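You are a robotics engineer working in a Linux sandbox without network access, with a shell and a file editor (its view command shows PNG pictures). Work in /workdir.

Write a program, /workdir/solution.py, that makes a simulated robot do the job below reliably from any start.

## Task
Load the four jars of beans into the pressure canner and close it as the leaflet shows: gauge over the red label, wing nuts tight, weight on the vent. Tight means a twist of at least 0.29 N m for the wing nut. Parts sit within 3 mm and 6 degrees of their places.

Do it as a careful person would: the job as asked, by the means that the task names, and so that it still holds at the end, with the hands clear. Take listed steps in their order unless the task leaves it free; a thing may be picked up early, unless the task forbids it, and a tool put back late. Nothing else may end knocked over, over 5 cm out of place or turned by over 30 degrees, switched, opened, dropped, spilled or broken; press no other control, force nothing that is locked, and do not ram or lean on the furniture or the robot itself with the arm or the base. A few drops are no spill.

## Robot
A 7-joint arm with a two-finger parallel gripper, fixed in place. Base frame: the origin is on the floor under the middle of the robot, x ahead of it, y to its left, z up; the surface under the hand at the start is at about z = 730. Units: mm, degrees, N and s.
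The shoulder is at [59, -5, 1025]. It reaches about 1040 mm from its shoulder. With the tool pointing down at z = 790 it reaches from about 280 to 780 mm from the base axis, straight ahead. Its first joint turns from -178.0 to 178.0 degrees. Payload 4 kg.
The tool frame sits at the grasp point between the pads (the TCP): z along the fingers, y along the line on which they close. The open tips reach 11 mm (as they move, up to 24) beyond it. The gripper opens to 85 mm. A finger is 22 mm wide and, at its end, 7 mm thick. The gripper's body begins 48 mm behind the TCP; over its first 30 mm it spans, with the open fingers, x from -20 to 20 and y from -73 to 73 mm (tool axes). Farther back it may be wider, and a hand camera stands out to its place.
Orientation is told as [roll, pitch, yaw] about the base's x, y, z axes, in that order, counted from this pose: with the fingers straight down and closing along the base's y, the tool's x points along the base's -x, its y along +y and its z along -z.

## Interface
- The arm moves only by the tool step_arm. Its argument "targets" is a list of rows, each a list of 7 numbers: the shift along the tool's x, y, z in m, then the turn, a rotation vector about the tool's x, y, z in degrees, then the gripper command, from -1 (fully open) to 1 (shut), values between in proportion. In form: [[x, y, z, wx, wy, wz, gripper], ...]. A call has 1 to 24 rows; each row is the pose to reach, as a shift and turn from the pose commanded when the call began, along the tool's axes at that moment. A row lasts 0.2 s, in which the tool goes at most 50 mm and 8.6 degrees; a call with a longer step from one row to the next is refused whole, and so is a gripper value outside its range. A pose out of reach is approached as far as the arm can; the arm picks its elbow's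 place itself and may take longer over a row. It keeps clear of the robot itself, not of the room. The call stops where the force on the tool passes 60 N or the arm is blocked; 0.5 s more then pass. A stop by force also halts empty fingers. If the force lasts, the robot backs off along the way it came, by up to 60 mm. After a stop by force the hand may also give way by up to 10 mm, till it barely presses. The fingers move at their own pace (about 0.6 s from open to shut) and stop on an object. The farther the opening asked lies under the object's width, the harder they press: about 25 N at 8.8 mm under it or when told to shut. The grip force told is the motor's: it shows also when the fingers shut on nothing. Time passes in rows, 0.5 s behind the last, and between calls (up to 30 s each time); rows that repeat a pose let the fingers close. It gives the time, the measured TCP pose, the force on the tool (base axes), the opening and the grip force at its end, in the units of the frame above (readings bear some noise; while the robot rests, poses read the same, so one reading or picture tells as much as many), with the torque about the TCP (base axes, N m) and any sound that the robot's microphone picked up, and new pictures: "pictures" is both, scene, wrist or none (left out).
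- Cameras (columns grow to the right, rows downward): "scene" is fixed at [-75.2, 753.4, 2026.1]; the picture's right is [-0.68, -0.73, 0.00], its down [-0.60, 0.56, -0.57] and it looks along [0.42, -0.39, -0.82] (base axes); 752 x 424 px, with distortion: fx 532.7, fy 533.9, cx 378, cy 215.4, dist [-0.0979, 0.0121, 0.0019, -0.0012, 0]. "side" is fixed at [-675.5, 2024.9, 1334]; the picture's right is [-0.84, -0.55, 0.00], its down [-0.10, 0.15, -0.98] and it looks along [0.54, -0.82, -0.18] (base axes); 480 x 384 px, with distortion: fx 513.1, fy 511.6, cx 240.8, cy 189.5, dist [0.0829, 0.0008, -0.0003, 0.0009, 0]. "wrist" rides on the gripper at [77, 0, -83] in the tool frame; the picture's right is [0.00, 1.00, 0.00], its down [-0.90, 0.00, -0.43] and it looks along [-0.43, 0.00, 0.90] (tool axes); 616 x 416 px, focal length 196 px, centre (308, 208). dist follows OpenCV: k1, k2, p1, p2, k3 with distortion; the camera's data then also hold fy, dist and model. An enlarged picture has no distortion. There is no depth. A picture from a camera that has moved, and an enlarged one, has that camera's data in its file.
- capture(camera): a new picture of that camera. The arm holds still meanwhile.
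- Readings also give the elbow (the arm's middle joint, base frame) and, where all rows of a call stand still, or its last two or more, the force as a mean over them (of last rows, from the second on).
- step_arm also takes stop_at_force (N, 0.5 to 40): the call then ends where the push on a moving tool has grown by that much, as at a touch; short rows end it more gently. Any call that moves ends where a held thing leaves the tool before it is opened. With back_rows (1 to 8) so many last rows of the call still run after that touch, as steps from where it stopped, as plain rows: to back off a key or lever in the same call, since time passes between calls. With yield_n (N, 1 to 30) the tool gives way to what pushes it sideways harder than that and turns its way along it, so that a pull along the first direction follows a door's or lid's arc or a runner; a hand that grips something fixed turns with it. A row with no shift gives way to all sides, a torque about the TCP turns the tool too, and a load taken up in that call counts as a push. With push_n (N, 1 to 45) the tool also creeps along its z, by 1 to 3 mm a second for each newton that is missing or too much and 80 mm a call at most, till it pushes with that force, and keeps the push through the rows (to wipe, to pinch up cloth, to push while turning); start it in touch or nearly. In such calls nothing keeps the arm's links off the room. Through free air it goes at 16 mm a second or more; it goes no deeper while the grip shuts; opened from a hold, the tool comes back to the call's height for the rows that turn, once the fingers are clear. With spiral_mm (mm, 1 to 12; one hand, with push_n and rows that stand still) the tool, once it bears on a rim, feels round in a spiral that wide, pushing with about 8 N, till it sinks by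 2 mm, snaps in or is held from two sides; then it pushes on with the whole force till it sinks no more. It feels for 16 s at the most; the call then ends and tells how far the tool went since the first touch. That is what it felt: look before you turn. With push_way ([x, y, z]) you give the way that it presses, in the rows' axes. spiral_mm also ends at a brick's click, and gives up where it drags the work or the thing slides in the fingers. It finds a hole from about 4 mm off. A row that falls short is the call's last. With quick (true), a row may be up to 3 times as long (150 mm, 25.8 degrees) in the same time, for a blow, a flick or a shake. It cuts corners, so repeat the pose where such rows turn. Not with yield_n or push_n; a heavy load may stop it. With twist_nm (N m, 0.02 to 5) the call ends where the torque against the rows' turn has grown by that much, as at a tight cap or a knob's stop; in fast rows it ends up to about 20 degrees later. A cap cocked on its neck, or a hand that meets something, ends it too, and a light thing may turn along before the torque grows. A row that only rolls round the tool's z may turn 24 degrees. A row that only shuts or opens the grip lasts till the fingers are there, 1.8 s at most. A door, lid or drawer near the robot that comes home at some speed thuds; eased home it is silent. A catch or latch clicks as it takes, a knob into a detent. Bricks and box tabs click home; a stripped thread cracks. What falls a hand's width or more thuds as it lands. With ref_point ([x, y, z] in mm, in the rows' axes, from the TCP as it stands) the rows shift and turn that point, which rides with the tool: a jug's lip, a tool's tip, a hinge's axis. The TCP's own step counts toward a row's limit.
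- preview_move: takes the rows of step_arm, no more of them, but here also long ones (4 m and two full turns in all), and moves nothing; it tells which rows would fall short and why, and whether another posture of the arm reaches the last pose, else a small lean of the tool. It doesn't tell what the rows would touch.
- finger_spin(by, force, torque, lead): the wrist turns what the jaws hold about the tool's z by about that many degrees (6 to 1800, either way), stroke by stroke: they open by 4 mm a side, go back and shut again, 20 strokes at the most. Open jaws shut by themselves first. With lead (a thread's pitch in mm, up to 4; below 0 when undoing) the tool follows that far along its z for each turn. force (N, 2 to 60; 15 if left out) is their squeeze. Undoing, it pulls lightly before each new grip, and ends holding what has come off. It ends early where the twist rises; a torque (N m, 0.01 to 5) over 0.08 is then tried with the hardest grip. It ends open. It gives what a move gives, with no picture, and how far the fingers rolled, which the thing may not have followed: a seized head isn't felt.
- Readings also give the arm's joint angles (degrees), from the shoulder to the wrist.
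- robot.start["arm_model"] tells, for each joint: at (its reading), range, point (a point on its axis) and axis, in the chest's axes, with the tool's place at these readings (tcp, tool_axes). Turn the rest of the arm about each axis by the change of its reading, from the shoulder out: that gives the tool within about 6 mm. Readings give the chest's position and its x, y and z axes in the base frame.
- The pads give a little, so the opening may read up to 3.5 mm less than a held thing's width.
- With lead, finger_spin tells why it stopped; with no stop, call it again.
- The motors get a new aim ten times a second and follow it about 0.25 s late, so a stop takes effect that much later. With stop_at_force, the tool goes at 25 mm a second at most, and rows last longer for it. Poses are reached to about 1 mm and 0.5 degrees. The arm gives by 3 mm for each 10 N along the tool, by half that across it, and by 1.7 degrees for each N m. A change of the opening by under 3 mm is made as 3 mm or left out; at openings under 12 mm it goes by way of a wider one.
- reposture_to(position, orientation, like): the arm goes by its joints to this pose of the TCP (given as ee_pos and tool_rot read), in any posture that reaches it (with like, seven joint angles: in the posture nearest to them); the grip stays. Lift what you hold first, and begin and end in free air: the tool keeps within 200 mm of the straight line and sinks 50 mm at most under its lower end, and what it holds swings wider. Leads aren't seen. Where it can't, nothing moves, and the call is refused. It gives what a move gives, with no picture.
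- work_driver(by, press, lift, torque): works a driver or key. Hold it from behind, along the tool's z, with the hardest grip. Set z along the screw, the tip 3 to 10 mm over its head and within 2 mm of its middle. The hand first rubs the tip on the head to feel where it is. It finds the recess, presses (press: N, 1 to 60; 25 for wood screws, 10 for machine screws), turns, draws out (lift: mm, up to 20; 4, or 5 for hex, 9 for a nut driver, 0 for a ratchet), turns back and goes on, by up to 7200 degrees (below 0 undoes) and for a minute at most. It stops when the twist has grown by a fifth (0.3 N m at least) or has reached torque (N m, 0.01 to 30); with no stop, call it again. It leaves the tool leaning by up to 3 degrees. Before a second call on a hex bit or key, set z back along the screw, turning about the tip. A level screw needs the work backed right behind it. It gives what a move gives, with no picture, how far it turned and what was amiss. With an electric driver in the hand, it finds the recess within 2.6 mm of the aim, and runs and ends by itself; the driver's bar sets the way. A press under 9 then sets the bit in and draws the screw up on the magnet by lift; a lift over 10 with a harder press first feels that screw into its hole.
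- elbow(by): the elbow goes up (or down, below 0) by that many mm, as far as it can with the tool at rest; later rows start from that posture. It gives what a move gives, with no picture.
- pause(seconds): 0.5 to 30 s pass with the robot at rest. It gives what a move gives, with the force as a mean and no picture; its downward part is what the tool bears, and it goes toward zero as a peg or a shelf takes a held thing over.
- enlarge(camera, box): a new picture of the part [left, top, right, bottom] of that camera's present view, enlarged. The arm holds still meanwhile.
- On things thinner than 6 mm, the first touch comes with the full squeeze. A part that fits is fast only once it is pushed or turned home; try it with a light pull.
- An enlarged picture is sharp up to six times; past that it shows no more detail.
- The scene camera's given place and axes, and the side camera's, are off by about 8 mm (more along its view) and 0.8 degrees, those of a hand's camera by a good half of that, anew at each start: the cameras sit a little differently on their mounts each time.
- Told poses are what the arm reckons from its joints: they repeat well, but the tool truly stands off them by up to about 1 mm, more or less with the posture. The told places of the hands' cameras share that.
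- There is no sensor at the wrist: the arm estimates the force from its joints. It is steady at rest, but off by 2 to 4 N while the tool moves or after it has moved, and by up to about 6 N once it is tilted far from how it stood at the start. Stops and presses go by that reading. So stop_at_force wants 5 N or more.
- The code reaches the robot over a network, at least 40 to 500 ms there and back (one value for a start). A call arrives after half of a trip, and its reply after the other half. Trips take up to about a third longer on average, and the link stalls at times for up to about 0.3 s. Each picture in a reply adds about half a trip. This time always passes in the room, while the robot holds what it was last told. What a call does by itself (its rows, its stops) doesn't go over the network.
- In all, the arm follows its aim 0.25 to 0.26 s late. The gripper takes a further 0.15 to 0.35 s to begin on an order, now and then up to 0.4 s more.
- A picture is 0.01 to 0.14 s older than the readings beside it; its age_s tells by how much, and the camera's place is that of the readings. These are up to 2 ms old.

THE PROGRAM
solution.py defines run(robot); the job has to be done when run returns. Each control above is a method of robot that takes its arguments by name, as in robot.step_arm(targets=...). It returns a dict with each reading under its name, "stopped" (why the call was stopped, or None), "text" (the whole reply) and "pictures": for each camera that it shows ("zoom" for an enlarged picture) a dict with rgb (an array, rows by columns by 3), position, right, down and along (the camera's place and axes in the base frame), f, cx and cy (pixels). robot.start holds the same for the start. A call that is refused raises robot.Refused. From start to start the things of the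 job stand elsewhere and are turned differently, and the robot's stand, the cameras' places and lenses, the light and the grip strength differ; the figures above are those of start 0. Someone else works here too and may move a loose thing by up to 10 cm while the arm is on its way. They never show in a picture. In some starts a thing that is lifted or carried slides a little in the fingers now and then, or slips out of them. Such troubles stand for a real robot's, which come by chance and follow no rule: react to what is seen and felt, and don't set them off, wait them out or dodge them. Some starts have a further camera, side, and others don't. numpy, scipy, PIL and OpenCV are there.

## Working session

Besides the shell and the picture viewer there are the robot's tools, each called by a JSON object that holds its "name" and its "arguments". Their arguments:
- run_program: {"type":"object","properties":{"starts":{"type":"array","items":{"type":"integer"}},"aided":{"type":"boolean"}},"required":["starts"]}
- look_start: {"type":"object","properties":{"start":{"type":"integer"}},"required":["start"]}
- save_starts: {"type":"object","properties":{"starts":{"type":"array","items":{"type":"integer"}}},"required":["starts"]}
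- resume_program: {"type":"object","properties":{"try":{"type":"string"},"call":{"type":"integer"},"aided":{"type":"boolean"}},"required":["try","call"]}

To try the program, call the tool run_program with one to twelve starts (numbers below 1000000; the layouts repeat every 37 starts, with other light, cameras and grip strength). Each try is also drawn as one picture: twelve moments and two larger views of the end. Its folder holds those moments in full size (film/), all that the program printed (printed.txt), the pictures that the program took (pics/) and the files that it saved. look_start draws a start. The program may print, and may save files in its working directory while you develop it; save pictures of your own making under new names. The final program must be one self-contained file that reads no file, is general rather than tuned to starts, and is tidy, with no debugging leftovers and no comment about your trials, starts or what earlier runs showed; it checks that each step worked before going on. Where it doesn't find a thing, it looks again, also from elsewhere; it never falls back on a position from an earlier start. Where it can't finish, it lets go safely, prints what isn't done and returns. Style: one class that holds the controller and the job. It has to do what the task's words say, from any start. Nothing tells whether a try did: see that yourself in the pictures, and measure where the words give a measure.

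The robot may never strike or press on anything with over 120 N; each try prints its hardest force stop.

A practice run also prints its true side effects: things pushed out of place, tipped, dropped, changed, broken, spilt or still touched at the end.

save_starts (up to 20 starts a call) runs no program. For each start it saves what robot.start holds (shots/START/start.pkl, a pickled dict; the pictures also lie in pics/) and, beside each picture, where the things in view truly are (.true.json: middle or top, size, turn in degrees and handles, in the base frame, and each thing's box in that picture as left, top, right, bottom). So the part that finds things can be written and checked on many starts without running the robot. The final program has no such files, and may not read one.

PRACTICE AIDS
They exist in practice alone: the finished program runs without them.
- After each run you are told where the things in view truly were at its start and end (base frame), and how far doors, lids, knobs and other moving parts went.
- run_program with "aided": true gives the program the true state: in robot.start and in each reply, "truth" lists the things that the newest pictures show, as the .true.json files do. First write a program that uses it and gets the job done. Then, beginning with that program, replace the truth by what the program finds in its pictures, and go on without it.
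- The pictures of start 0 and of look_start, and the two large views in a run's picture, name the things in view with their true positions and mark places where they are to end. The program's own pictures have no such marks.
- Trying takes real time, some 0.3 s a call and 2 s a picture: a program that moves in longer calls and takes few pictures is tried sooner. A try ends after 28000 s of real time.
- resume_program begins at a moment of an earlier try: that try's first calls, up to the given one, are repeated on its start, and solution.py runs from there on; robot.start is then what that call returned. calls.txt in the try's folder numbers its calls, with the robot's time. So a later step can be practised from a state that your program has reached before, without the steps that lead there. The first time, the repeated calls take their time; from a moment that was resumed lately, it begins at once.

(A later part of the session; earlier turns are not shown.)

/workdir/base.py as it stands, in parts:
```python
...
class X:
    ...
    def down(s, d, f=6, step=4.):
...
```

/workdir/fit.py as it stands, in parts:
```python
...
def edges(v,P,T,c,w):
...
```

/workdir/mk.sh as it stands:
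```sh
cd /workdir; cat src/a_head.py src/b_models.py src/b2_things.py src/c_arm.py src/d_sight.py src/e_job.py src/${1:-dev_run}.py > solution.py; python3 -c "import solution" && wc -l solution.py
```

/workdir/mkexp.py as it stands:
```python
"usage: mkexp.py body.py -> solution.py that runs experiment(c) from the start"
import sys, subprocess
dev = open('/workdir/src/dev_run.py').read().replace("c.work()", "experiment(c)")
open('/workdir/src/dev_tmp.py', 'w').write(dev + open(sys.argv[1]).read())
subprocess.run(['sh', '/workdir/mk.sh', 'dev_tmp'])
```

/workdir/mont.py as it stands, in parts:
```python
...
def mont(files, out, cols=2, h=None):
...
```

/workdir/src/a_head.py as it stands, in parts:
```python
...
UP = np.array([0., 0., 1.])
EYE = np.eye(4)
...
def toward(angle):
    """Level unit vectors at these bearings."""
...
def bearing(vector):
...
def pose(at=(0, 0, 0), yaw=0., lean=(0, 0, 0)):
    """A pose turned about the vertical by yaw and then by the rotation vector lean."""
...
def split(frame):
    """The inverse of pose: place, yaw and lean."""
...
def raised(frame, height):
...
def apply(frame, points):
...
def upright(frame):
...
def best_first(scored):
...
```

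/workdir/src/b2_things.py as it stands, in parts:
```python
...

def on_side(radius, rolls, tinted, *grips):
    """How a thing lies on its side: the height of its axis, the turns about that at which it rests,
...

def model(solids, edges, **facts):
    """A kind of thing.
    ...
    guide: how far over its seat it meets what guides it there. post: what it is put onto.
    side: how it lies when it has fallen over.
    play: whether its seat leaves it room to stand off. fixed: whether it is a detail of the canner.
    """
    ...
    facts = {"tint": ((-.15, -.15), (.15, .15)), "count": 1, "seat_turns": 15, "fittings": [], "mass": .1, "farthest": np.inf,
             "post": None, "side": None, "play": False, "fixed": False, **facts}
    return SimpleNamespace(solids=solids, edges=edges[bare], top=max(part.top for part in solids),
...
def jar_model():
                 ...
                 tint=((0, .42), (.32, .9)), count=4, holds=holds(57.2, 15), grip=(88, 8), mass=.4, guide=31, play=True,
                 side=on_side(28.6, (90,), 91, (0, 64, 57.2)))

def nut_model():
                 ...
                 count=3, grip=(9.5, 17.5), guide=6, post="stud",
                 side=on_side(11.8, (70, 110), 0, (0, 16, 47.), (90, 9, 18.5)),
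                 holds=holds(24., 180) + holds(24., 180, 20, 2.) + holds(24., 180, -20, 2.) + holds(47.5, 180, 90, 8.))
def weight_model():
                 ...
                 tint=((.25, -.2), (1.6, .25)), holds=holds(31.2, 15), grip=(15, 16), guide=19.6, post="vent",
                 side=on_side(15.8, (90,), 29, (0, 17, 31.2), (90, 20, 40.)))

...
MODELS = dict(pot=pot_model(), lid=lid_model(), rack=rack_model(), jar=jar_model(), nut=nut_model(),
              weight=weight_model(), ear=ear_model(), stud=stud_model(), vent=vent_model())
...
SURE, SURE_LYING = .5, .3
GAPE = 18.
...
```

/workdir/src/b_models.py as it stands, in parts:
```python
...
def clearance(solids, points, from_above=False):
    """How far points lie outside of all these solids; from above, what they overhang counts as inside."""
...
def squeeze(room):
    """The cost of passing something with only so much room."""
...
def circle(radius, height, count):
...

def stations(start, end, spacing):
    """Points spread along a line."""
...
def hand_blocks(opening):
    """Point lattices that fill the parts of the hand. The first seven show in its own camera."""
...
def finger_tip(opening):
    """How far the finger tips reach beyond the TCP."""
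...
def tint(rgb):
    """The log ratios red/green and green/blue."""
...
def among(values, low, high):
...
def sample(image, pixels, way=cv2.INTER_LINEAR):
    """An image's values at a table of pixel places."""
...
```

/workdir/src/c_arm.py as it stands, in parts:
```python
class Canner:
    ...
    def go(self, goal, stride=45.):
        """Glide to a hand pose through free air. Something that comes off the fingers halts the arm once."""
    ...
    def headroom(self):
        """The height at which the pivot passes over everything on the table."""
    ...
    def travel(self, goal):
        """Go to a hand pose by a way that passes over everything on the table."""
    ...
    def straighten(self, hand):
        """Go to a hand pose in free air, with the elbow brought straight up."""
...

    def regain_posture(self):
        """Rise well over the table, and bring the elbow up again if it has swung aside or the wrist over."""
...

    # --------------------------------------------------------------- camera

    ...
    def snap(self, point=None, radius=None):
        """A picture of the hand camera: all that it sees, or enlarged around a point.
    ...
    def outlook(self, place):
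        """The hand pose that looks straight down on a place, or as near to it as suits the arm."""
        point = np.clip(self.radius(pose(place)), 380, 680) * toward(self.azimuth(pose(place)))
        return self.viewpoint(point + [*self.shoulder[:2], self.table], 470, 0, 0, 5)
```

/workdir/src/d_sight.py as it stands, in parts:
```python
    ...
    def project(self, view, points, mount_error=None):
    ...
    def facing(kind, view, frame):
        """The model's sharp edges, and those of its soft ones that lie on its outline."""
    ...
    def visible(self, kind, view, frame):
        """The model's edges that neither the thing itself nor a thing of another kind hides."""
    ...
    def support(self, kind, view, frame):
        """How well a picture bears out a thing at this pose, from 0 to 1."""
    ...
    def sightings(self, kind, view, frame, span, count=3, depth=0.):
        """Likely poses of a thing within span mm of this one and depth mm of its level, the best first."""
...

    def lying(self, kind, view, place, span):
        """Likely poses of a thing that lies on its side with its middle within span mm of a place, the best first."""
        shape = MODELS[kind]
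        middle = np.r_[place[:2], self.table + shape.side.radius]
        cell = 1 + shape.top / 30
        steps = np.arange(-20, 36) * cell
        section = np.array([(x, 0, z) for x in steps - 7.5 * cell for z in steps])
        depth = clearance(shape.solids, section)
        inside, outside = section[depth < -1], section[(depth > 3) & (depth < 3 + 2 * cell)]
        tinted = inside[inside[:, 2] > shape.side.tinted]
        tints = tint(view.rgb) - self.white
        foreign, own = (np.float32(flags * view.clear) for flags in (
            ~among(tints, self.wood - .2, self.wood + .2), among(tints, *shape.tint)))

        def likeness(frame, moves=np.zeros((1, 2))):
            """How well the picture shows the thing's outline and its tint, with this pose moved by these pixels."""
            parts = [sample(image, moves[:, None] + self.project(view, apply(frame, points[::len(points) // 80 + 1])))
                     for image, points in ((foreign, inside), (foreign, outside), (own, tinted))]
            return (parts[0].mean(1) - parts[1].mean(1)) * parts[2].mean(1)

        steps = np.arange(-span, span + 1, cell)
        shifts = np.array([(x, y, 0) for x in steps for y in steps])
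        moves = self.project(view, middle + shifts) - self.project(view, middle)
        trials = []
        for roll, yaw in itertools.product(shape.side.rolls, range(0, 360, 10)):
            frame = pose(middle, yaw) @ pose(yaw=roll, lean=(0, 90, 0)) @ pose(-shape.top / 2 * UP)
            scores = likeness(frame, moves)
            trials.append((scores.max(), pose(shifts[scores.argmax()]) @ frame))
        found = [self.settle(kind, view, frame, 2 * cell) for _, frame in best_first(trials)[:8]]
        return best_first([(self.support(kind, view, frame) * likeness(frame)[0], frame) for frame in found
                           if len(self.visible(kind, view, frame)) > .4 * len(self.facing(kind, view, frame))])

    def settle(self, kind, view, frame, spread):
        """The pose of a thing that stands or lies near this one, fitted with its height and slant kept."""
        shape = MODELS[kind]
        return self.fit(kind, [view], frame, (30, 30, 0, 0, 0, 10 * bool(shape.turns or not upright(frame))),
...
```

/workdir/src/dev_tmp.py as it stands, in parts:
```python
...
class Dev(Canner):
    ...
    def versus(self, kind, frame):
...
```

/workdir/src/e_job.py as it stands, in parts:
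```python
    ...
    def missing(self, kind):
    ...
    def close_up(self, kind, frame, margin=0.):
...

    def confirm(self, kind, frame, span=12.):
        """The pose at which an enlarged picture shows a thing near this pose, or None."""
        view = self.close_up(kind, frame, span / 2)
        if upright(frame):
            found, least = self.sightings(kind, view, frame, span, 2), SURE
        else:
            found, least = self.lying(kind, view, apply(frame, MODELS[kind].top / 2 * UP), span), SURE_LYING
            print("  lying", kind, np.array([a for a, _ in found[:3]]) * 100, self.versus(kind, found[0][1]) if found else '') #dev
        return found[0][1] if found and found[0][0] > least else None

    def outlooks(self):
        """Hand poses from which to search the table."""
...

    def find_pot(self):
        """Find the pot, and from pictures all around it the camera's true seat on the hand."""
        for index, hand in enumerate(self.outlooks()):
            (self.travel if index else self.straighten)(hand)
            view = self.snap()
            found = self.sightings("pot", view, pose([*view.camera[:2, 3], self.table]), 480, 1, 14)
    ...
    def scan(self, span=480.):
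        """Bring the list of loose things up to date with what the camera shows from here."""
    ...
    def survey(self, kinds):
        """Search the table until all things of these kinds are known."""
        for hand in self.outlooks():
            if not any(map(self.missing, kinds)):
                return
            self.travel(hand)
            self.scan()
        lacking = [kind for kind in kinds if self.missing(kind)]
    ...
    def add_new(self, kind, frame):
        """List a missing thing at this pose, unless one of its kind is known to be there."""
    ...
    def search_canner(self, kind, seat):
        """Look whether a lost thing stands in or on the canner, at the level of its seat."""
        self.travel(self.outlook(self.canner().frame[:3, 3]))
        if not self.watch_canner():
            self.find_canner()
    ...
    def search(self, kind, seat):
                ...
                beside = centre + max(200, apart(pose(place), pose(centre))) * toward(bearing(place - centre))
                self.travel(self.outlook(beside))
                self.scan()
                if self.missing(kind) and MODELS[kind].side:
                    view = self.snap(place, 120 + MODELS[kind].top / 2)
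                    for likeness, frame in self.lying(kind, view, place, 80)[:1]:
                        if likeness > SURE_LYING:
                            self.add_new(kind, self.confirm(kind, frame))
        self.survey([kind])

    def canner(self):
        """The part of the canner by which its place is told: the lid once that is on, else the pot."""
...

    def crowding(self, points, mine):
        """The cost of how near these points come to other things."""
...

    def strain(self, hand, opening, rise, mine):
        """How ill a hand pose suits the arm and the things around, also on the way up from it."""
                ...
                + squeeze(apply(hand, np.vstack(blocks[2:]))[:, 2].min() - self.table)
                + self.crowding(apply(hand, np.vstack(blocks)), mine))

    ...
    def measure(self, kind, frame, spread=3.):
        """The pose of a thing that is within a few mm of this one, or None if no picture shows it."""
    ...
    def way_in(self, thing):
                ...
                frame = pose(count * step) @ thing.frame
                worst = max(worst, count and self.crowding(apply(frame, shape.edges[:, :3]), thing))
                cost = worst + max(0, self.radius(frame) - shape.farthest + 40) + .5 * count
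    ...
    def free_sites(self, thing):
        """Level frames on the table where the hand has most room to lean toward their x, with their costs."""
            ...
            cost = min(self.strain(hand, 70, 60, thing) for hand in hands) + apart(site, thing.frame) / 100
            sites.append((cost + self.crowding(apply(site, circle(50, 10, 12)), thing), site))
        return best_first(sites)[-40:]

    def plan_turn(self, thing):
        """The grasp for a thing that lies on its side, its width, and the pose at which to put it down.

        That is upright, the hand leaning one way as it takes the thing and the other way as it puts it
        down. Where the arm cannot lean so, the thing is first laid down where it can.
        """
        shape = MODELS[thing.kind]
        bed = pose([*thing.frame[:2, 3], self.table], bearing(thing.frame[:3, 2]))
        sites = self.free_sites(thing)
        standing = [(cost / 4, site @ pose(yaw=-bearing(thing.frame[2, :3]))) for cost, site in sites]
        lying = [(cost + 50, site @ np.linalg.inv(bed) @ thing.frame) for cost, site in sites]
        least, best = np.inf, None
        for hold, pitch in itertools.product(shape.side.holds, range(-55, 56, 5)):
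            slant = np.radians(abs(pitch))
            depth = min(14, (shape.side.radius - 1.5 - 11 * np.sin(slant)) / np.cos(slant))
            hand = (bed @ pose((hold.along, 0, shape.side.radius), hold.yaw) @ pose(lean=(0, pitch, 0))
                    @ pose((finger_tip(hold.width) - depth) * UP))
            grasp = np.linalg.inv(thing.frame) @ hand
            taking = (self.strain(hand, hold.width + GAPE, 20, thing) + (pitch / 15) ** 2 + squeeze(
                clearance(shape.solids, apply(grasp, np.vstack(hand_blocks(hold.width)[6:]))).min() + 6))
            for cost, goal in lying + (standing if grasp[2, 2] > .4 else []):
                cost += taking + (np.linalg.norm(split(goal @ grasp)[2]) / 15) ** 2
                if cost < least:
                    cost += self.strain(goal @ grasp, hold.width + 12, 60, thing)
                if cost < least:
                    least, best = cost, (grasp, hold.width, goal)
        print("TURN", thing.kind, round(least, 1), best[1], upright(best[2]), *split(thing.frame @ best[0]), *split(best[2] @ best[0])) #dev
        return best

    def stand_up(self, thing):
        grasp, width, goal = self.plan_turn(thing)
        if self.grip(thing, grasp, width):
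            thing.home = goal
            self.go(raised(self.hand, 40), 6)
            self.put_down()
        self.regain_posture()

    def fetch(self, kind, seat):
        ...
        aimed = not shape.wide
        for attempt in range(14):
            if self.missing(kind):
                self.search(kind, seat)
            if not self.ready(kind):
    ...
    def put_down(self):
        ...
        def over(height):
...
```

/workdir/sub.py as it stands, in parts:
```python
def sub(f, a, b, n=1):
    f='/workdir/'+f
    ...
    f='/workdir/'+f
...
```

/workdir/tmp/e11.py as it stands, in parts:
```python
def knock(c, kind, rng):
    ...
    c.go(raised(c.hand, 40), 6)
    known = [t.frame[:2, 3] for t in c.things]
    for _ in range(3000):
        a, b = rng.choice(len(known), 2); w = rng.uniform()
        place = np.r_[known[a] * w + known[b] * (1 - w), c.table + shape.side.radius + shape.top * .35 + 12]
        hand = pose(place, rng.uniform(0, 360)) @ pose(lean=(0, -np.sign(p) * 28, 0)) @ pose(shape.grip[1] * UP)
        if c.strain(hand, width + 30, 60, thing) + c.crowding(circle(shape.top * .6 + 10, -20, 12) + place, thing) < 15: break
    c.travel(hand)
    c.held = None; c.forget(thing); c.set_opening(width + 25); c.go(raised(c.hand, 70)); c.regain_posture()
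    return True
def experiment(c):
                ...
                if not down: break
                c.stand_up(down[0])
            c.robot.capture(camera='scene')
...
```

```bash
cd /workdir; cat > tmp/t14.py <<'EOF'
from h import *
ims=[]
def show(s,calls):
    c,V,T=load(lastrun(s,39), lambda l: l['call'] in calls)
    for v in V:
        im=overlay(c,v,1); cv2.putText(im,'%d:%d %s'%(s,v.log['call'],v.tag[:30]),(5,20),0,.6,(0,255,255),2); ims.append(im)
show(0,range(66,83)); show(3,range(89,100)); show(5,(112,113,119))
mont(ims,'m.png',4,260)
EOF
cd tmp; python3 t14.py; cd ..; sed -n 76,200p runs/039_start3/dev.txt | head; tail -5 runs/039_start0/calls.txt
```

```text
197 314.2 s step_arm
198 320.6 s step_arm
199 321.6 s step_arm
200 322.4 s step_arm
201 323.7 s step_arm
```

View /workdir/tmp/m.png

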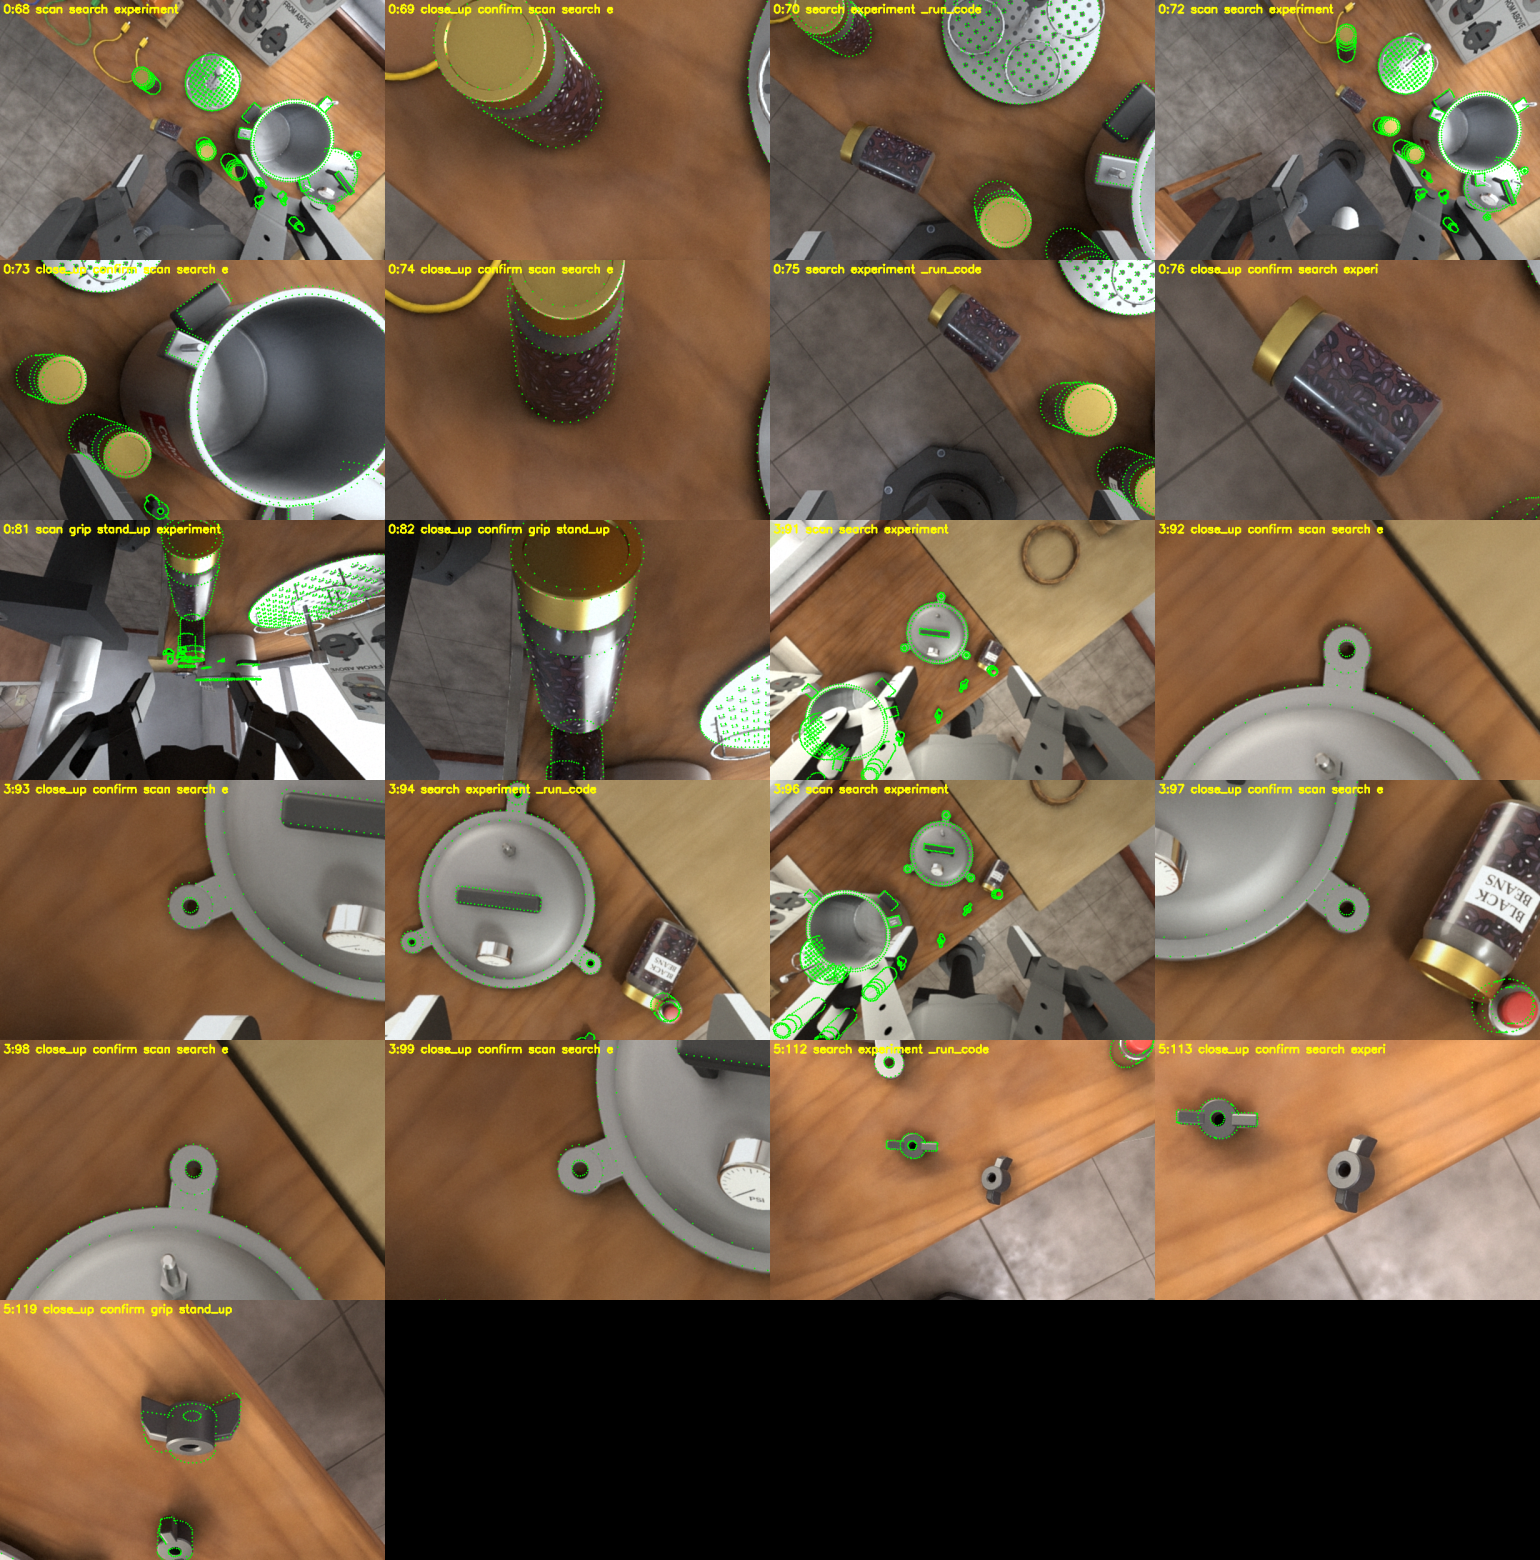

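```bash
cd /workdir; cat > tmp/p4.py <<'EOF'
import sys; sys.path.insert(0, '/workdir')
from sub import sub, between
between('src/b2_things.py', 'def on_side(', 'def model(', '''def fallen(height, rests, tinted, *grips):
    """How a thing lies when it has fallen over.

    height: that of its middle. rests: the pairs of tilt and turn about its axis at which it comes to rest.
    tinted: from where along its axis it has its tint. grips: for each way of taking it, the hand's
    yaw from the axis, the place along that, and the width.
    """
    return SimpleNamespace(height=height, rests=rests, tinted=tinted, holds=[
        SimpleNamespace(yaw=yaw + flip, along=along, width=width) for yaw, along, width in grips for flip in (0, 180)])


''')
sub('src/b2_things.py', 'side=on_side(28.6, (90,), 91, (', 'fallen=fallen(28.6, [(90, 90)], 91, (')
sub('src/b2_things.py', 'side=on_side(11.8, (70, 110), 0, (', 'fallen=fallen(12., [(90, 70), (90, 110), (143.5, 90)], None, (')
sub('src/b2_things.py', 'side=on_side(15.8, (90,), 29, (', 'fallen=fallen(15.8, [(90, 90)], 29, (')
sub('src/b2_things.py', '"side": None', '"fallen": None')
sub('src/b2_things.py', '    side: how it lies when it has fallen over.\n', '    fallen: how it lies when it has fallen over.\n')
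between('src/d_sight.py', '    def lying(', '    def settle(', '''    def lying(self, kind, view, place, span):
        """Likely poses of a fallen thing with its middle within span mm of a place, the best first.

        The picture is from above. What tells the thing is its tint, and an outline filled with other than wood.
        """
        shape = MODELS[kind]
        middle, cell = np.r_[place[:2], self.table + shape.fallen.height], 1 + shape.top / 30
        tints = tint(view.rgb) - self.white
        foreign = np.float32(view.clear * ~among(tints, self.wood - .2, self.wood + .2))
        own = np.float32(view.clear * among(tints, *shape.tint))
        shifts, grid = level_grid(span, cell), level_grid(20 * cell, cell)
        moves = self.project(view, middle + shifts) - self.project(view, middle)
        trials = []
        for tilt, roll in shape.fallen.rests:
            rest = pose(yaw=roll, lean=(0, tilt, 0)) @ pose(-shape.top / 2 * UP)
            columns = apply(np.linalg.inv(rest), grid + np.arange(-14, 15, 2)[:, None, None] * UP)
            depth = clearance(shape.solids, columns).min(0)
            body = cap = depth < -1
            if shape.fallen.tinted:
                cap = body & (columns[0, :, 2] > shape.fallen.tinted)
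                body = body & ~cap
            parts = (foreign, grid[body]), (foreign, grid[(depth > 3) & (depth < 3 + 2 * cell)]), (own, grid[cap])
            for yaw in range(0, 360, 10):
                bed = pose(middle, yaw)
                inside, outside, tinted = (
                    sample(image, moves[:, None] + self.project(view, apply(bed, points[::len(points) // 60]))).mean(1)
                    for image, points in parts)
                scores = (inside - outside) * np.sqrt(tinted)
                trials.append((scores.max(), pose(shifts[scores.argmax()]) @ bed @ rest))
        found = [(score, self.settle(kind, view, frame, 2 * cell)) for score, frame in best_first(trials)[:12]]
        self.dbg = {id(f): s for s, f in found} #dev
        return best_first([(score * self.support(kind, view, frame), frame) for score, frame in found
                           if len(self.visible(kind, view, frame)) > .4 * len(self.facing(kind, view, frame))])

''')
sub('src/d_sight.py', 'points[::len(points) // 60]', 'thinned(points, 70)')
sub('src/b_models.py', '''def stations(''', '''def level_grid(span, cell):
    steps = np.arange(-(span // cell), span // cell + 1) * cell
    return np.array([(x, y, 0) for x in steps for y in steps])


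def thinned(points, count):
    return points[::len(points) // count + 1]


def stations(''')
between('src/e_job.py', '    def confirm(', '    def outlooks(', '''    def confirm(self, kind, frame, span=12.):
        """The pose at which an enlarged picture shows a thing near this pose, or None."""
        if not upright(frame):
            return self.measure(kind, frame, 5.)
        found = self.sightings(kind, self.close_up(kind, frame, span / 2), frame, span, 2)
        return found[0][1] if found and found[0][0] > SURE else None

''')
sub('src/e_job.py', '''                self.travel(self.outlook(beside))
                self.scan()
                if self.missing(kind) and MODELS[kind].side:
                    view = self.snap(place, 120 + MODELS[kind].top / 2)
                    for likeness, frame in self.lying(kind, view, place, 80)[:1]:
                        if likeness > SURE_LYING:
                            self.add_new(kind, self.confirm(kind, frame))
        self.survey([kind])
''', '''                self.look_down(beside)
                self.scan()
                if self.missing(kind) and MODELS[kind].fallen:
                    self.add_new(kind, self.find_fallen(kind, place))
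        self.survey([kind])

    def find_fallen(self, kind, place):
        """The pose of a fallen thing near this place, from a picture of that part and a closer one, or None."""
        shape = MODELS[kind]
        for span, least in ((80, .7 * SURE_LYING), (15, SURE_LYING)):
            found = self.lying(kind, self.snap(place, 1.4 * span + .7 * shape.top + 20), place, span)
            if found: print("  lying", kind, span, np.array([a for a, _ in found[:3]]) * 100, self.versus(kind, found[0][1])) #dev
            if not found or found[0][0] < least:
                return None
            place = apply(found[0][1], shape.top / 2 * UP)
        return found[0][1]
''')
sub('src/e_job.py', '''        self.travel(self.outlook(self.canner().frame[:3, 3]))
''', '''        self.look_down(self.canner().frame[:3, 3])
''')
between('src/e_job.py', '    def outlooks(', '    def find_pot(', '''    def table_places(self):
        """Places over which to search the table."""
        for radius, azimuths in ((520, (40, 10, 70, -20, 100, -50)), (380, (-35, -5, 25, 55, 85)),
                                 (680, (85, 55, 25, -5, -35))):
            for azimuth in azimuths:
                yield self.shoulder + radius * toward(azimuth)

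''')
sub('src/e_job.py', '''        for index, hand in enumerate(self.outlooks()):
            (self.travel if index else self.straighten)(hand)
''', '''        for index, place in enumerate(self.table_places()):
            (self.travel if index else self.straighten)(self.outlook(place))
''')
sub('src/e_job.py', '''        for hand in self.outlooks():
            if not any(map(self.missing, kinds)):
                return
            self.travel(hand)
''', '''        for place in self.table_places():
            if not any(map(self.missing, kinds)):
                return
            self.look_down(place)
''')
between('src/c_arm.py', '    def regain_posture(', '    # --------------------------------------------------------------- camera', '''    def rise(self):
        """Take the hand up, well clear of everything on the table, as far as the arm gets."""
        height = self.headroom() + 60 - self.hand[2, 3]
        if height > 5:
            with contextlib.suppress(RuntimeError):
                self.go(raised(self.hand, height), 20)

    def keep_posture(self):
        """With an empty hand: bring the elbow up again if it has swung aside, or the wrist has flipped."""
        angles = self.reading["joint angles"]
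        if abs(angles[2]) > 35 or angles[5] < 10:
            print("posture", angles) #dev
            self.rise()
            self.straighten(self.outlook(self.hand[:3, 3]))

''')
sub('src/c_arm.py', '''470, 0, 0, 5)
''', '''470, 0, 0, 5)

    def look_down(self, place):
        self.keep_posture()
        self.travel(self.outlook(place))
''')
sub('src/e_job.py', '''            self.put_down()
        self.regain_posture()
''', '''            self.put_down()
''')
sub('src/e_job.py', '''        self.regain_posture()
''', '''        self.rise()
''')
sub('src/e_job.py', '''        for attempt in range(14):
''', '''        for attempt in range(14):
            self.keep_posture()
''')
between('src/e_job.py', '    def plan_turn(', '    def stand_up(', '''    def plan_turn(self, thing):
        """The grasp for a fallen thing, its width, and the pose at which to put it down.

        That is upright, the hand leaning one way as it takes the thing and the other way as it puts it
        down. Where the arm cannot lean so far, the thing is first laid on its side where it can.
        """
        shape = MODELS[thing.kind]
        heading, tilt = bearing(thing.frame[:3, 2]), np.linalg.norm(split(thing.frame)[2])
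        bedded = np.linalg.inv(pose(apply(thing.frame, shape.top / 2 * UP), heading)) @ thing.frame
        sites = self.free_sites(thing)
        standing = [(cost / 4, site @ pose(shape.top / 2 * UP, 180.) @ pose(lean=(0, -tilt, 0)) @ bedded)
                    for cost, site in sites]
        lying = [(cost + 50, site @ pose(shape.fallen.height * UP, lean=(0, 90 - tilt, 0)) @ bedded)
                 for cost, site in sites]
        least, best = np.inf, None
        for hold, pitch in itertools.product(shape.fallen.holds, range(-45, 46, 5)):
            point, slant = apply(thing.frame, hold.along * UP), np.radians(abs(pitch))
            depth = min(14, (point[2] - self.table - 1.5 - 11 * np.sin(slant)) / np.cos(slant))
            hand = (pose(point, heading + hold.yaw) @ pose(lean=(0, pitch, 0))
                    @ pose((finger_tip(hold.width) - depth) * UP))
            grasp = np.linalg.inv(thing.frame) @ hand
            if abs(grasp[2, 1]) > .1 and tilt > 100:
                continue
            taking = (self.strain(hand, hold.width + GAPE, 20, thing) + (pitch / 15) ** 2 + squeeze(
                clearance(shape.solids, apply(grasp, np.vstack(hand_blocks(hold.width)[6:]))).min() + 6))
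            for cost, goal in lying + (standing if grasp[2, 2] > .4 else []):
                cost += taking + (np.linalg.norm(split(goal @ grasp)[2]) / 15) ** 2
                if cost < least:
                    cost += self.strain(goal @ grasp, hold.width + 12, 60, thing)
                if cost < least:
                    least, best = cost, (grasp, hold.width, goal)
        print("TURN", thing.kind, round(least, 1), best[1], upright(best[2]), *split(thing.frame @ best[0]), *split(best[2] @ best[0])) #dev
        return best

''')
sub('src/e_job.py', 'return best_first(sites)[-40:]', 'return sorted(sites, key=lambda pair: pair[0])[:40]')
EOF
python3 tmp/p4.py; sh mk.sh; cat > tmp/t13.py <<'EOF'
from h import *
import time
ims=[]; R=[]
for n,s,only in [(37,s,lambda l: l['tag'].startswith('experiment')) for s in (1,3,5)]+[(39,s,lambda l: l['tag'].startswith('search') or 'confirm search' in l['tag']) for s in (0,3,5)]:
    c,V,T=load(lastrun(s,n), only)
    for v in V[:int(sys.argv[1])]:
        if 'zoom' not in v.file: continue
        at(c,v)
        ray=v.camera[:3,:3]@np.r_[(np.array([308,208])-v.centre)/v.focal,1]
        p=v.camera[:3,3]+ray*(740-v.camera[2,3])/ray[2]
        for kind in ('nut','weight','jar'):
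            F=c.lying(kind,v,p,80)
            tr=[t for t in v.log['truth'] if KIND[t['name']]==kind and t['tilt']>10 and abs(t['centre']-p).max()<80]
            sup,f=F[0] if F else (0,EYE)
            m=apply(f,MODELS[kind].top/2*UP)
            if tr or sup>.18:
                R.append((kind,bool(tr),round(sup,2),round(float(c.dbg.get(id(f),0)),2),[('%.0f'%np.linalg.norm(t['centre']-m),t['tilt'],round(np.linalg.norm(split(f)[2]))) for t in tr],n,s,os.path.basename(v.file)[:3]))
for r in sorted(R): print(*r)
EOF
cd tmp; time python3 t13.py 22
```

```text
1623 solution.py
jar False 0.29 0.43 [] 39 0 089
jar True 0.32 0.47 [('2', 91, 90)] 39 0 114
jar True 0.33 0.58 [('2', 90, 90)] 39 3 132
jar True 0.34 0.51 [('2', 91, 90)] 39 0 095
jar True 0.34 0.64 [('5', 86, 90)] 39 5 314
jar True 0.36 0.65 [('5', 86, 90)] 39 5 321
jar True 0.38 0.51 [('1', 91, 90)] 39 0 096
jar True 0.38 0.6 [('2', 90, 90)] 39 3 152
nut False 0.18 0.45 [] 39 0 089
nut False 0.18 0.58 [] 39 5 335
nut False 0.19 0.53 [] 39 0 096
nut False 0.2 0.79 [] 37 1 170
nut False 0.2 0.82 [] 37 1 171
nut False 0.21 0.83 [] 37 1 165
nut False 0.23 0.71 [] 39 0 192
nut False 0.23 0.82 [] 39 0 163
nut False 0.24 0.52 [] 39 3 145
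nut False 0.24 0.7 [] 39 3 190
nut False 0.25 0.74 [] 37 3 197
nut False 0.25 0.78 [] 37 5 163
nut False 0.26 0.64 [] 39 0 142
nut False 0.26 0.68 [] 39 3 217
nut False 0.26 0.69 [] 39 3 160
nut False 0.26 0.73 [] 37 3 196
nut False 0.27 0.71 [] 39 3 138
nut False 0.28 0.78 [] 39 3 205
nut False 0.28 0.8 [] 37 5 159
nut False 0.29 0.83 [] 37 5 162
nut False 0.29 0.84 [] 37 3 202
nut False 0.29 0.88 [] 37 1 164
nut False 0.3 0.8 [] 39 3 175
nut False 0.31 0.83 [] 37 3 201
nut False 0.32 0.71 [] 39 3 172
nut False 0.32 0.87 [] 39 3 124
nut False 0.34 0.72 [] 39 3 116
nut False 0.36 0.85 [] 37 5 158
nut True 0.19 0.7 [('32', 90, 90)] 37 5 172
nut True 0.19 0.73 [('32', 90, 90)] 37 5 171
nut True 0.52 0.86 [('2', 90, 90)] 37 3 214
nut True 0.52 0.87 [('2', 90, 90)] 37 3 208
nut True 0.55 0.86 [('2', 90, 90)] 37 3 215
nut True 0.57 0.89 [('2', 90, 90)] 37 3 209
nut True 0.71 0.93 [('1', 143, 144)] 39 5 137
nut True 0.71 0.94 [('1', 143, 144)] 39 5 215
nut True 0.71 0.95 [('1', 143, 144)] 39 5 157
nut True 0.71 0.95 [('1', 143, 144)] 39 5 176
nut True 0.71 0.95 [('1', 143, 144)] 39 5 196
nut True 0.72 0.96 [('1', 143, 144)] 39 5 233
nut True 0.72 1.0 [('1', 90, 90)] 37 5 167
nut True 0.73 0.94 [('1', 143, 144)] 39 5 197
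nut True 0.73 0.94 [('1', 143, 144)] 39 5 234
nut True 0.73 1.0 [('1', 90, 90)] 37 5 168
nut True 0.74 0.94 [('1', 143, 144)] 39 5 177
nut True 0.74 0.95 [('1', 143, 144)] 39 5 158
nut True 0.74 0.95 [('1', 143, 144)] 39 5 216
nut True 0.75 0.93 [('1', 143, 144)] 39 5 138
weight True 0.4 0.85 [('1', 87, 90)] 37 5 163
weight True 0.41 0.69 [('2', 90, 90)] 37 3 197
weight True 0.41 0.87 [('2', 87, 90)] 37 5 162
weight True 0.43 0.65 [('2', 90, 90)] 37 3 196
weight True 0.47 0.88 [('2', 87, 90)] 37 1 171
weight True 0.48 0.86 [('1', 90, 90)] 37 3 201
weight True 0.49 0.87 [('3', 87, 90)] 37 1 170
weight True 0.49 0.9 [('1', 90, 90)] 37 3 202
weight True 0.6 0.91 [('2', 87, 90)] 37 1 165
weight True 0.6 0.94 [('2', 87, 90)] 37 1 164
weight True 0.6 0.94 [('2', 87, 90)] 37 5 158
weight True 0.63 0.96 [('2', 87, 90)] 37 5 159
real	4m40.083s
user	5m12.705s
sys	0m7.312s
```

```bash
cd /workdir/tmp; cat > t15.py <<'EOF'
from h import *
ims=[]
for s,name in ((0,'095'),(3,'132'),(5,'314')):
    c,V,T=load(lastrun(s,39), lambda l: l['tag'].startswith('search'))
    v=[v for v in V if os.path.basename(v.file).startswith(name)][0]; at(c,v)
    tints=tint(v.rgb)-c.white; print(c.wood)
    fo=~among(tints,c.wood-.2,c.wood+.2); own=among(tints,*MODELS['jar'].tint)
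    ims+=[v.rgb[...,::-1], np.dstack([fo*255,own*255,0*fo]).astype(np.uint8)]
mont(ims,'m.png',2,300)
EOF
python3 t15.py
```

```text
[0.34 0.4 ]
[0.36 0.4 ]
[0.34 0.41]
```

View /workdir/tmp/m.png

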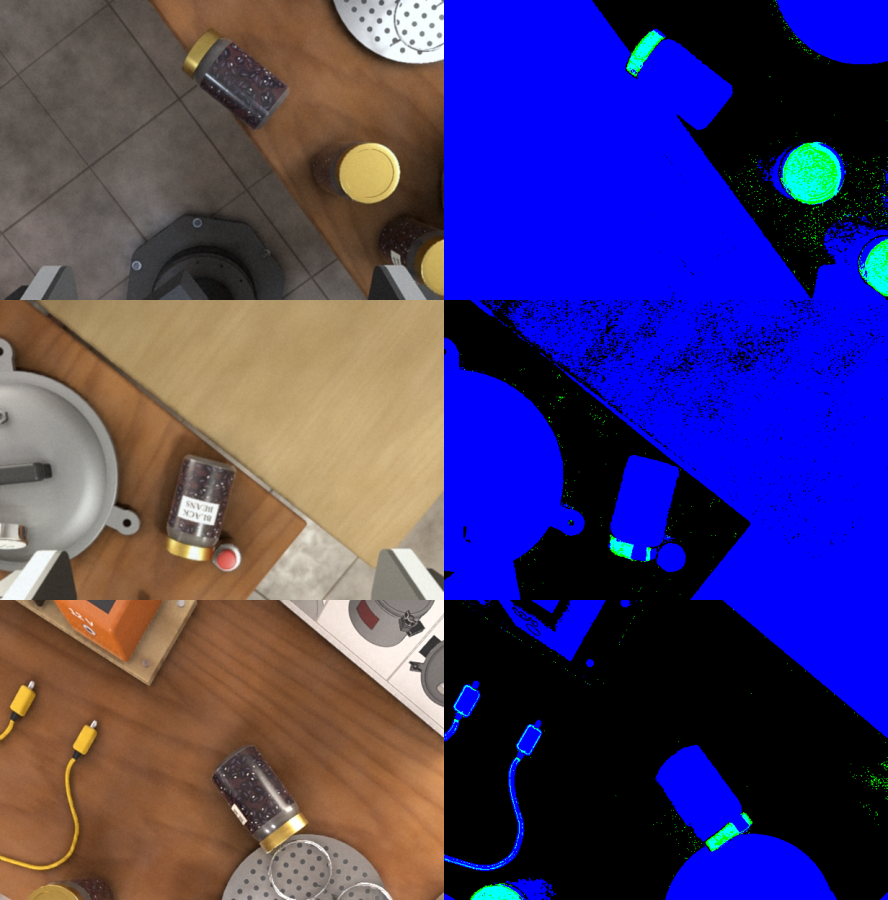

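```bash
cd /workdir; cat > tmp/p5.py <<'EOF'
import sys; sys.path.insert(0, '/workdir')
from sub import sub, between
between('src/b2_things.py', 'def fallen(', 'def model(', '''def fallen(height, rests, tinted, sure, *grips):
    """How a thing lies when it has fallen over.

    height: that of its middle. rests: the pairs of tilt and turn about its axis at which it comes to rest.
    tinted: from where along its axis it has its tint. sure: the likeness from which a sighting counts.
    grips: for each way of taking it, the hand's yaw from the axis, the place along that, and the width.
    """
    return SimpleNamespace(height=height, rests=rests, tinted=tinted, sure=sure, holds=[
        SimpleNamespace(yaw=yaw + flip, along=along, width=width) for yaw, along, width in grips for flip in (0, 180)])


''')
sub('src/b2_things.py', '], 91, (', '], 91, .2, (')
sub('src/b2_things.py', '], None, (', '], None, .42, (')
sub('src/b2_things.py', '], 29, (', '], 29, .25, (')
sub('src/e_job.py', '''((80, .7 * SURE_LYING), (15, SURE_LYING))''', '''((80, .8 * shape.fallen.sure), (15, shape.fallen.sure))''')
sub('src/d_sight.py', '''        found = [(score, self.settle(kind, view, frame, 2 * cell)) for score, frame in best_first(trials)[:12]]
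        self.dbg = {id(f): s for s, f in found} #dev
        return best_first([(score * self.support(kind, view, frame), frame) for score, frame in found
''', '''        axis = stations((0, 0, 0), shape.top * UP, 5)
        trials = [(score, frame) for score, frame in trials if self.room(apply(frame, axis), from_above=False) > 3]
        found = [(score, self.settle(kind, view, frame, 2 * cell)) for score, frame in best_first(trials)[:12]]
        return best_first([(score * self.support(kind, view, frame), frame) for score, frame in found
''')
between('src/e_job.py', '    def crowding(', '    def strain(', '''    def room(self, points, mine=None, from_above=True):
        """How near these points come to other things."""
        room = np.inf
        for thing in self.things:
            shape = MODELS[thing.kind]
            near = points[np.hypot(*(points - thing.frame[:3, 3])[:, :2].T) < max(shape.extent, shape.top + 20)]
            if thing is not mine and len(near):
                near = apply(np.linalg.inv(thing.frame), near)
                room = min(room, clearance(shape.solids, near, from_above and upright(thing.frame)).min())
        return room

''')
sub('src/e_job.py', 'self.crowding(apply(hand, np.vstack(blocks)), mine))', 'squeeze(self.room(apply(hand, np.vstack(blocks)), mine)))')
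sub('src/e_job.py', 'self.crowding(apply(frame, shape.edges[:, :3]), thing))', 'squeeze(self.room(apply(frame, shape.edges[:, :3]), thing)))')
sub('src/e_job.py', 'self.crowding(apply(site, circle(50, 10, 12)), thing), site))', 'squeeze(self.room(apply(site, level_grid(45, 15)), thing)), site))')
sub('tmp/e11.py', 'shape.side.radius', 'shape.fallen.height')
sub('tmp/e11.py', 'c.crowding(circle(shape.top * .6 + 10, -20, 12) + place, thing) < 15: break', 'squeeze(c.room(level_grid(shape.top * .6 + 25, 10) + [*place[:2], c.table], thing)) < 25: break\n    else: c.put_down(); return False')
sub('tmp/e11.py', '; c.regain_posture()', '')
sub('tmp/e11.py', "c.stand_up(down[0])", "c.keep_posture(); c.stand_up(down[0])")
sub('tmp/e11.py', "    shape = MODELS[kind]\n", "    shape = MODELS[kind]; c.keep_posture()\n")
sub('tmp/e11.py', "known = [t.frame[:2, 3] for t in c.things]", "known = [t.frame[:2, 3] for t in c.things] + [t.frame[:2, 3] for t in c.things if MODELS[t.kind].wide] * 2")
sub('tmp/e11.py', "shape.top * .35 + 12", "shape.top * .3 + 6")
EOF
python3 tmp/p5.py; grep -n crowding src/*.py; python3 mkexp.py tmp/e11.py
```

```text
src/dev_tmp.py:67:        if c.strain(hand, width + 30, 60, thing) + c.crowding(circle(shape.top * .6 + 10, -20, 12) + place, thing) < 15: break
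1662 solution.py
```

{"name": "run_program", "arguments": {"starts": [0,5,8], "aided": true}}

```text
start 0: the program ran to its end; ended at 1085 s after 578 calls; force stops 0; side effects: none; picture: runs/040_start0/film.png
truly, at the start (base frame, mm): canner pot middle [577.0, 65.0, 813.0], turned -90.0 degrees; jar rack middle [585.0, 339.0, 792.0], turned -86.0 degrees; bean jar middle [437.0, 503.0, 782.0], turned 96.0 degrees; bean jar middle [399.0, 99.0, 782.0], turned -88.0 degrees; bean jar middle [388.0, 329.0, 782.0], turned 128.0 degrees; bean jar middle [388.0, 215.0, 782.0], turned 66.0 degrees; canner lid middle [616.0, -240.0, 768.0], turned -101.0 degrees; vent weight middle [375.0, -274.0, 750.0], turned -52.0 degrees; wing nut middle [414.0, -49.0, 742.0], turned 86.0 degrees; wing nut middle [353.0, -100.0, 742.0], turned -166.0 degrees; wing nut middle [421.0, -160.0, 742.0], turned 42.0 degrees
truly, at the end (base frame, mm): canner pot middle [577.0, 65.0, 813.0], turned -90.0 degrees; jar rack middle [585.0, 339.0, 792.0], turned -86.0 degrees; bean jar middle [437.0, 503.0, 782.0], turned 96.0 degrees; bean jar middle [399.0, 99.0, 782.0], turned -88.0 degrees; bean jar middle [388.0, 329.0, 782.0], turned 128.0 degrees; bean jar middle [464.0, 234.0, 782.0], turned 64.0 degrees; canner lid middle [616.0, -240.0, 768.0], turned -101.0 degrees; vent weight middle [375.0, -274.0, 750.0], turned -52.0 degrees; wing nut middle [414.0, -49.0, 742.0], turned 86.0 degrees; wing nut middle [568.0, 85.0, 747.0], turned 10.0 degrees; wing nut middle [540.0, 93.0, 748.0], turned -139.0 degrees
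DONE 1085.0

start 5: the program ran to its end; ended at 1279 s after 835 calls; force stops 0; side effects: none; picture: runs/040_start5/film.png
truly, at the start (base frame, mm): canner pot middle [510.0, 472.0, 813.0], turned -49.0 degrees; jar rack middle [252.0, 714.0, 792.0], turned -124.0 degrees; bean jar middle [38.0, 639.0, 782.0], turned 30.0 degrees; bean jar middle [144.0, 553.0, 782.0], turned -46.0 degrees; bean jar middle [238.0, 487.0, 782.0], turned -41.0 degrees; bean jar middle [289.0, 417.0, 782.0], turned 25.0 degrees; canner lid middle [752.0, 272.0, 768.0], turned -130.0 degrees; vent weight middle [693.0, 21.0, 750.0], turned -141.0 degrees; wing nut middle [545.0, 195.0, 742.0], turned 104.0 degrees; wing nut middle [360.0, 346.0, 742.0], turned -11.0 degrees; wing nut middle [537.0, 106.0, 742.0], turned 119.0 degrees
truly, at the end (base frame, mm): canner pot middle [510.0, 472.0, 813.0], turned -49.0 degrees; jar rack middle [252.0, 714.0, 792.0], turned -124.0 degrees; bean jar middle [40.0, 639.0, 782.0], turned 30.0 degrees; bean jar middle [144.0, 553.0, 782.0], turned -46.0 degrees; bean jar middle [237.0, 485.0, 782.0], turned -41.0 degrees; bean jar middle [289.0, 417.0, 782.0], turned 25.0 degrees; canner lid middle [752.0, 272.0, 768.0], turned -130.0 degrees; vent weight middle [360.0, 598.0, 750.0], turned 100.0 degrees; wing nut middle [511.0, 443.0, 747.0], turned 81.0 degrees; wing nut middle [360.0, 346.0, 742.0], turned -11.0 degrees; wing nut middle [443.0, 461.0, 747.0], turned -111.0 degrees; leaflet middle [431.0, 937.0, 863.0], turned -51.0 degrees; yellow plug middle [81.0, 817.0, 736.0], turned -45.0 degrees; yellow lead middle [-26.0, 766.0, 733.0]; yellow plug middle [25.0, 873.0, 736.0], turned -45.0 degrees
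DONE 1279.2

start 8: the program ran to its end; ended at 1984 s after 1408 calls; force stops 0; side effects: none; picture: runs/040_start8/film.png
truly, at the start (base frame, mm): canner pot middle [493.0, 401.0, 813.0], turned 52.0 degrees; jar rack middle [313.0, 625.0, 792.0], turned -40.0 degrees; bean jar middle [78.0, 539.0, 782.0], turned -92.0 degrees; bean jar middle [149.0, 485.0, 782.0], turned -38.0 degrees; bean jar middle [219.0, 422.0, 782.0], turned -9.0 degrees; bean jar middle [312.0, 274.0, 782.0], turned -178.0 degrees; canner lid middle [790.0, 249.0, 768.0], turned -32.0 degrees; vent weight middle [749.0, 12.0, 750.0], turned -26.0 degrees; wing nut middle [395.0, 234.0, 742.0], turned 131.0 degrees; wing nut middle [570.0, 162.0, 742.0], turned -131.0 degrees; wing nut middle [540.0, 88.0, 742.0], turned 90.0 degrees
truly, at the end (base frame, mm): canner pot middle [493.0, 401.0, 813.0], turned 52.0 degrees; jar rack middle [313.0, 625.0, 792.0], turned -40.0 degrees; bean jar middle [78.0, 539.0, 782.0], turned -92.0 degrees; bean jar middle [149.0, 485.0, 782.0], turned -38.0 degrees; bean jar middle [331.0, 448.0, 782.0], turned 9.0 degrees; bean jar middle [312.0, 274.0, 782.0], turned -178.0 degrees; canner lid middle [790.0, 249.0, 768.0], turned -32.0 degrees; vent weight middle [531.0, 383.0, 752.0], turned 79.0 degrees; wing nut middle [395.0, 234.0, 742.0], turned 131.0 degrees; wing nut middle [565.0, 231.0, 741.0], turned 35.0 degrees; wing nut middle [495.0, 361.0, 747.0], turned -44.0 degrees
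DONE 1984.0
```

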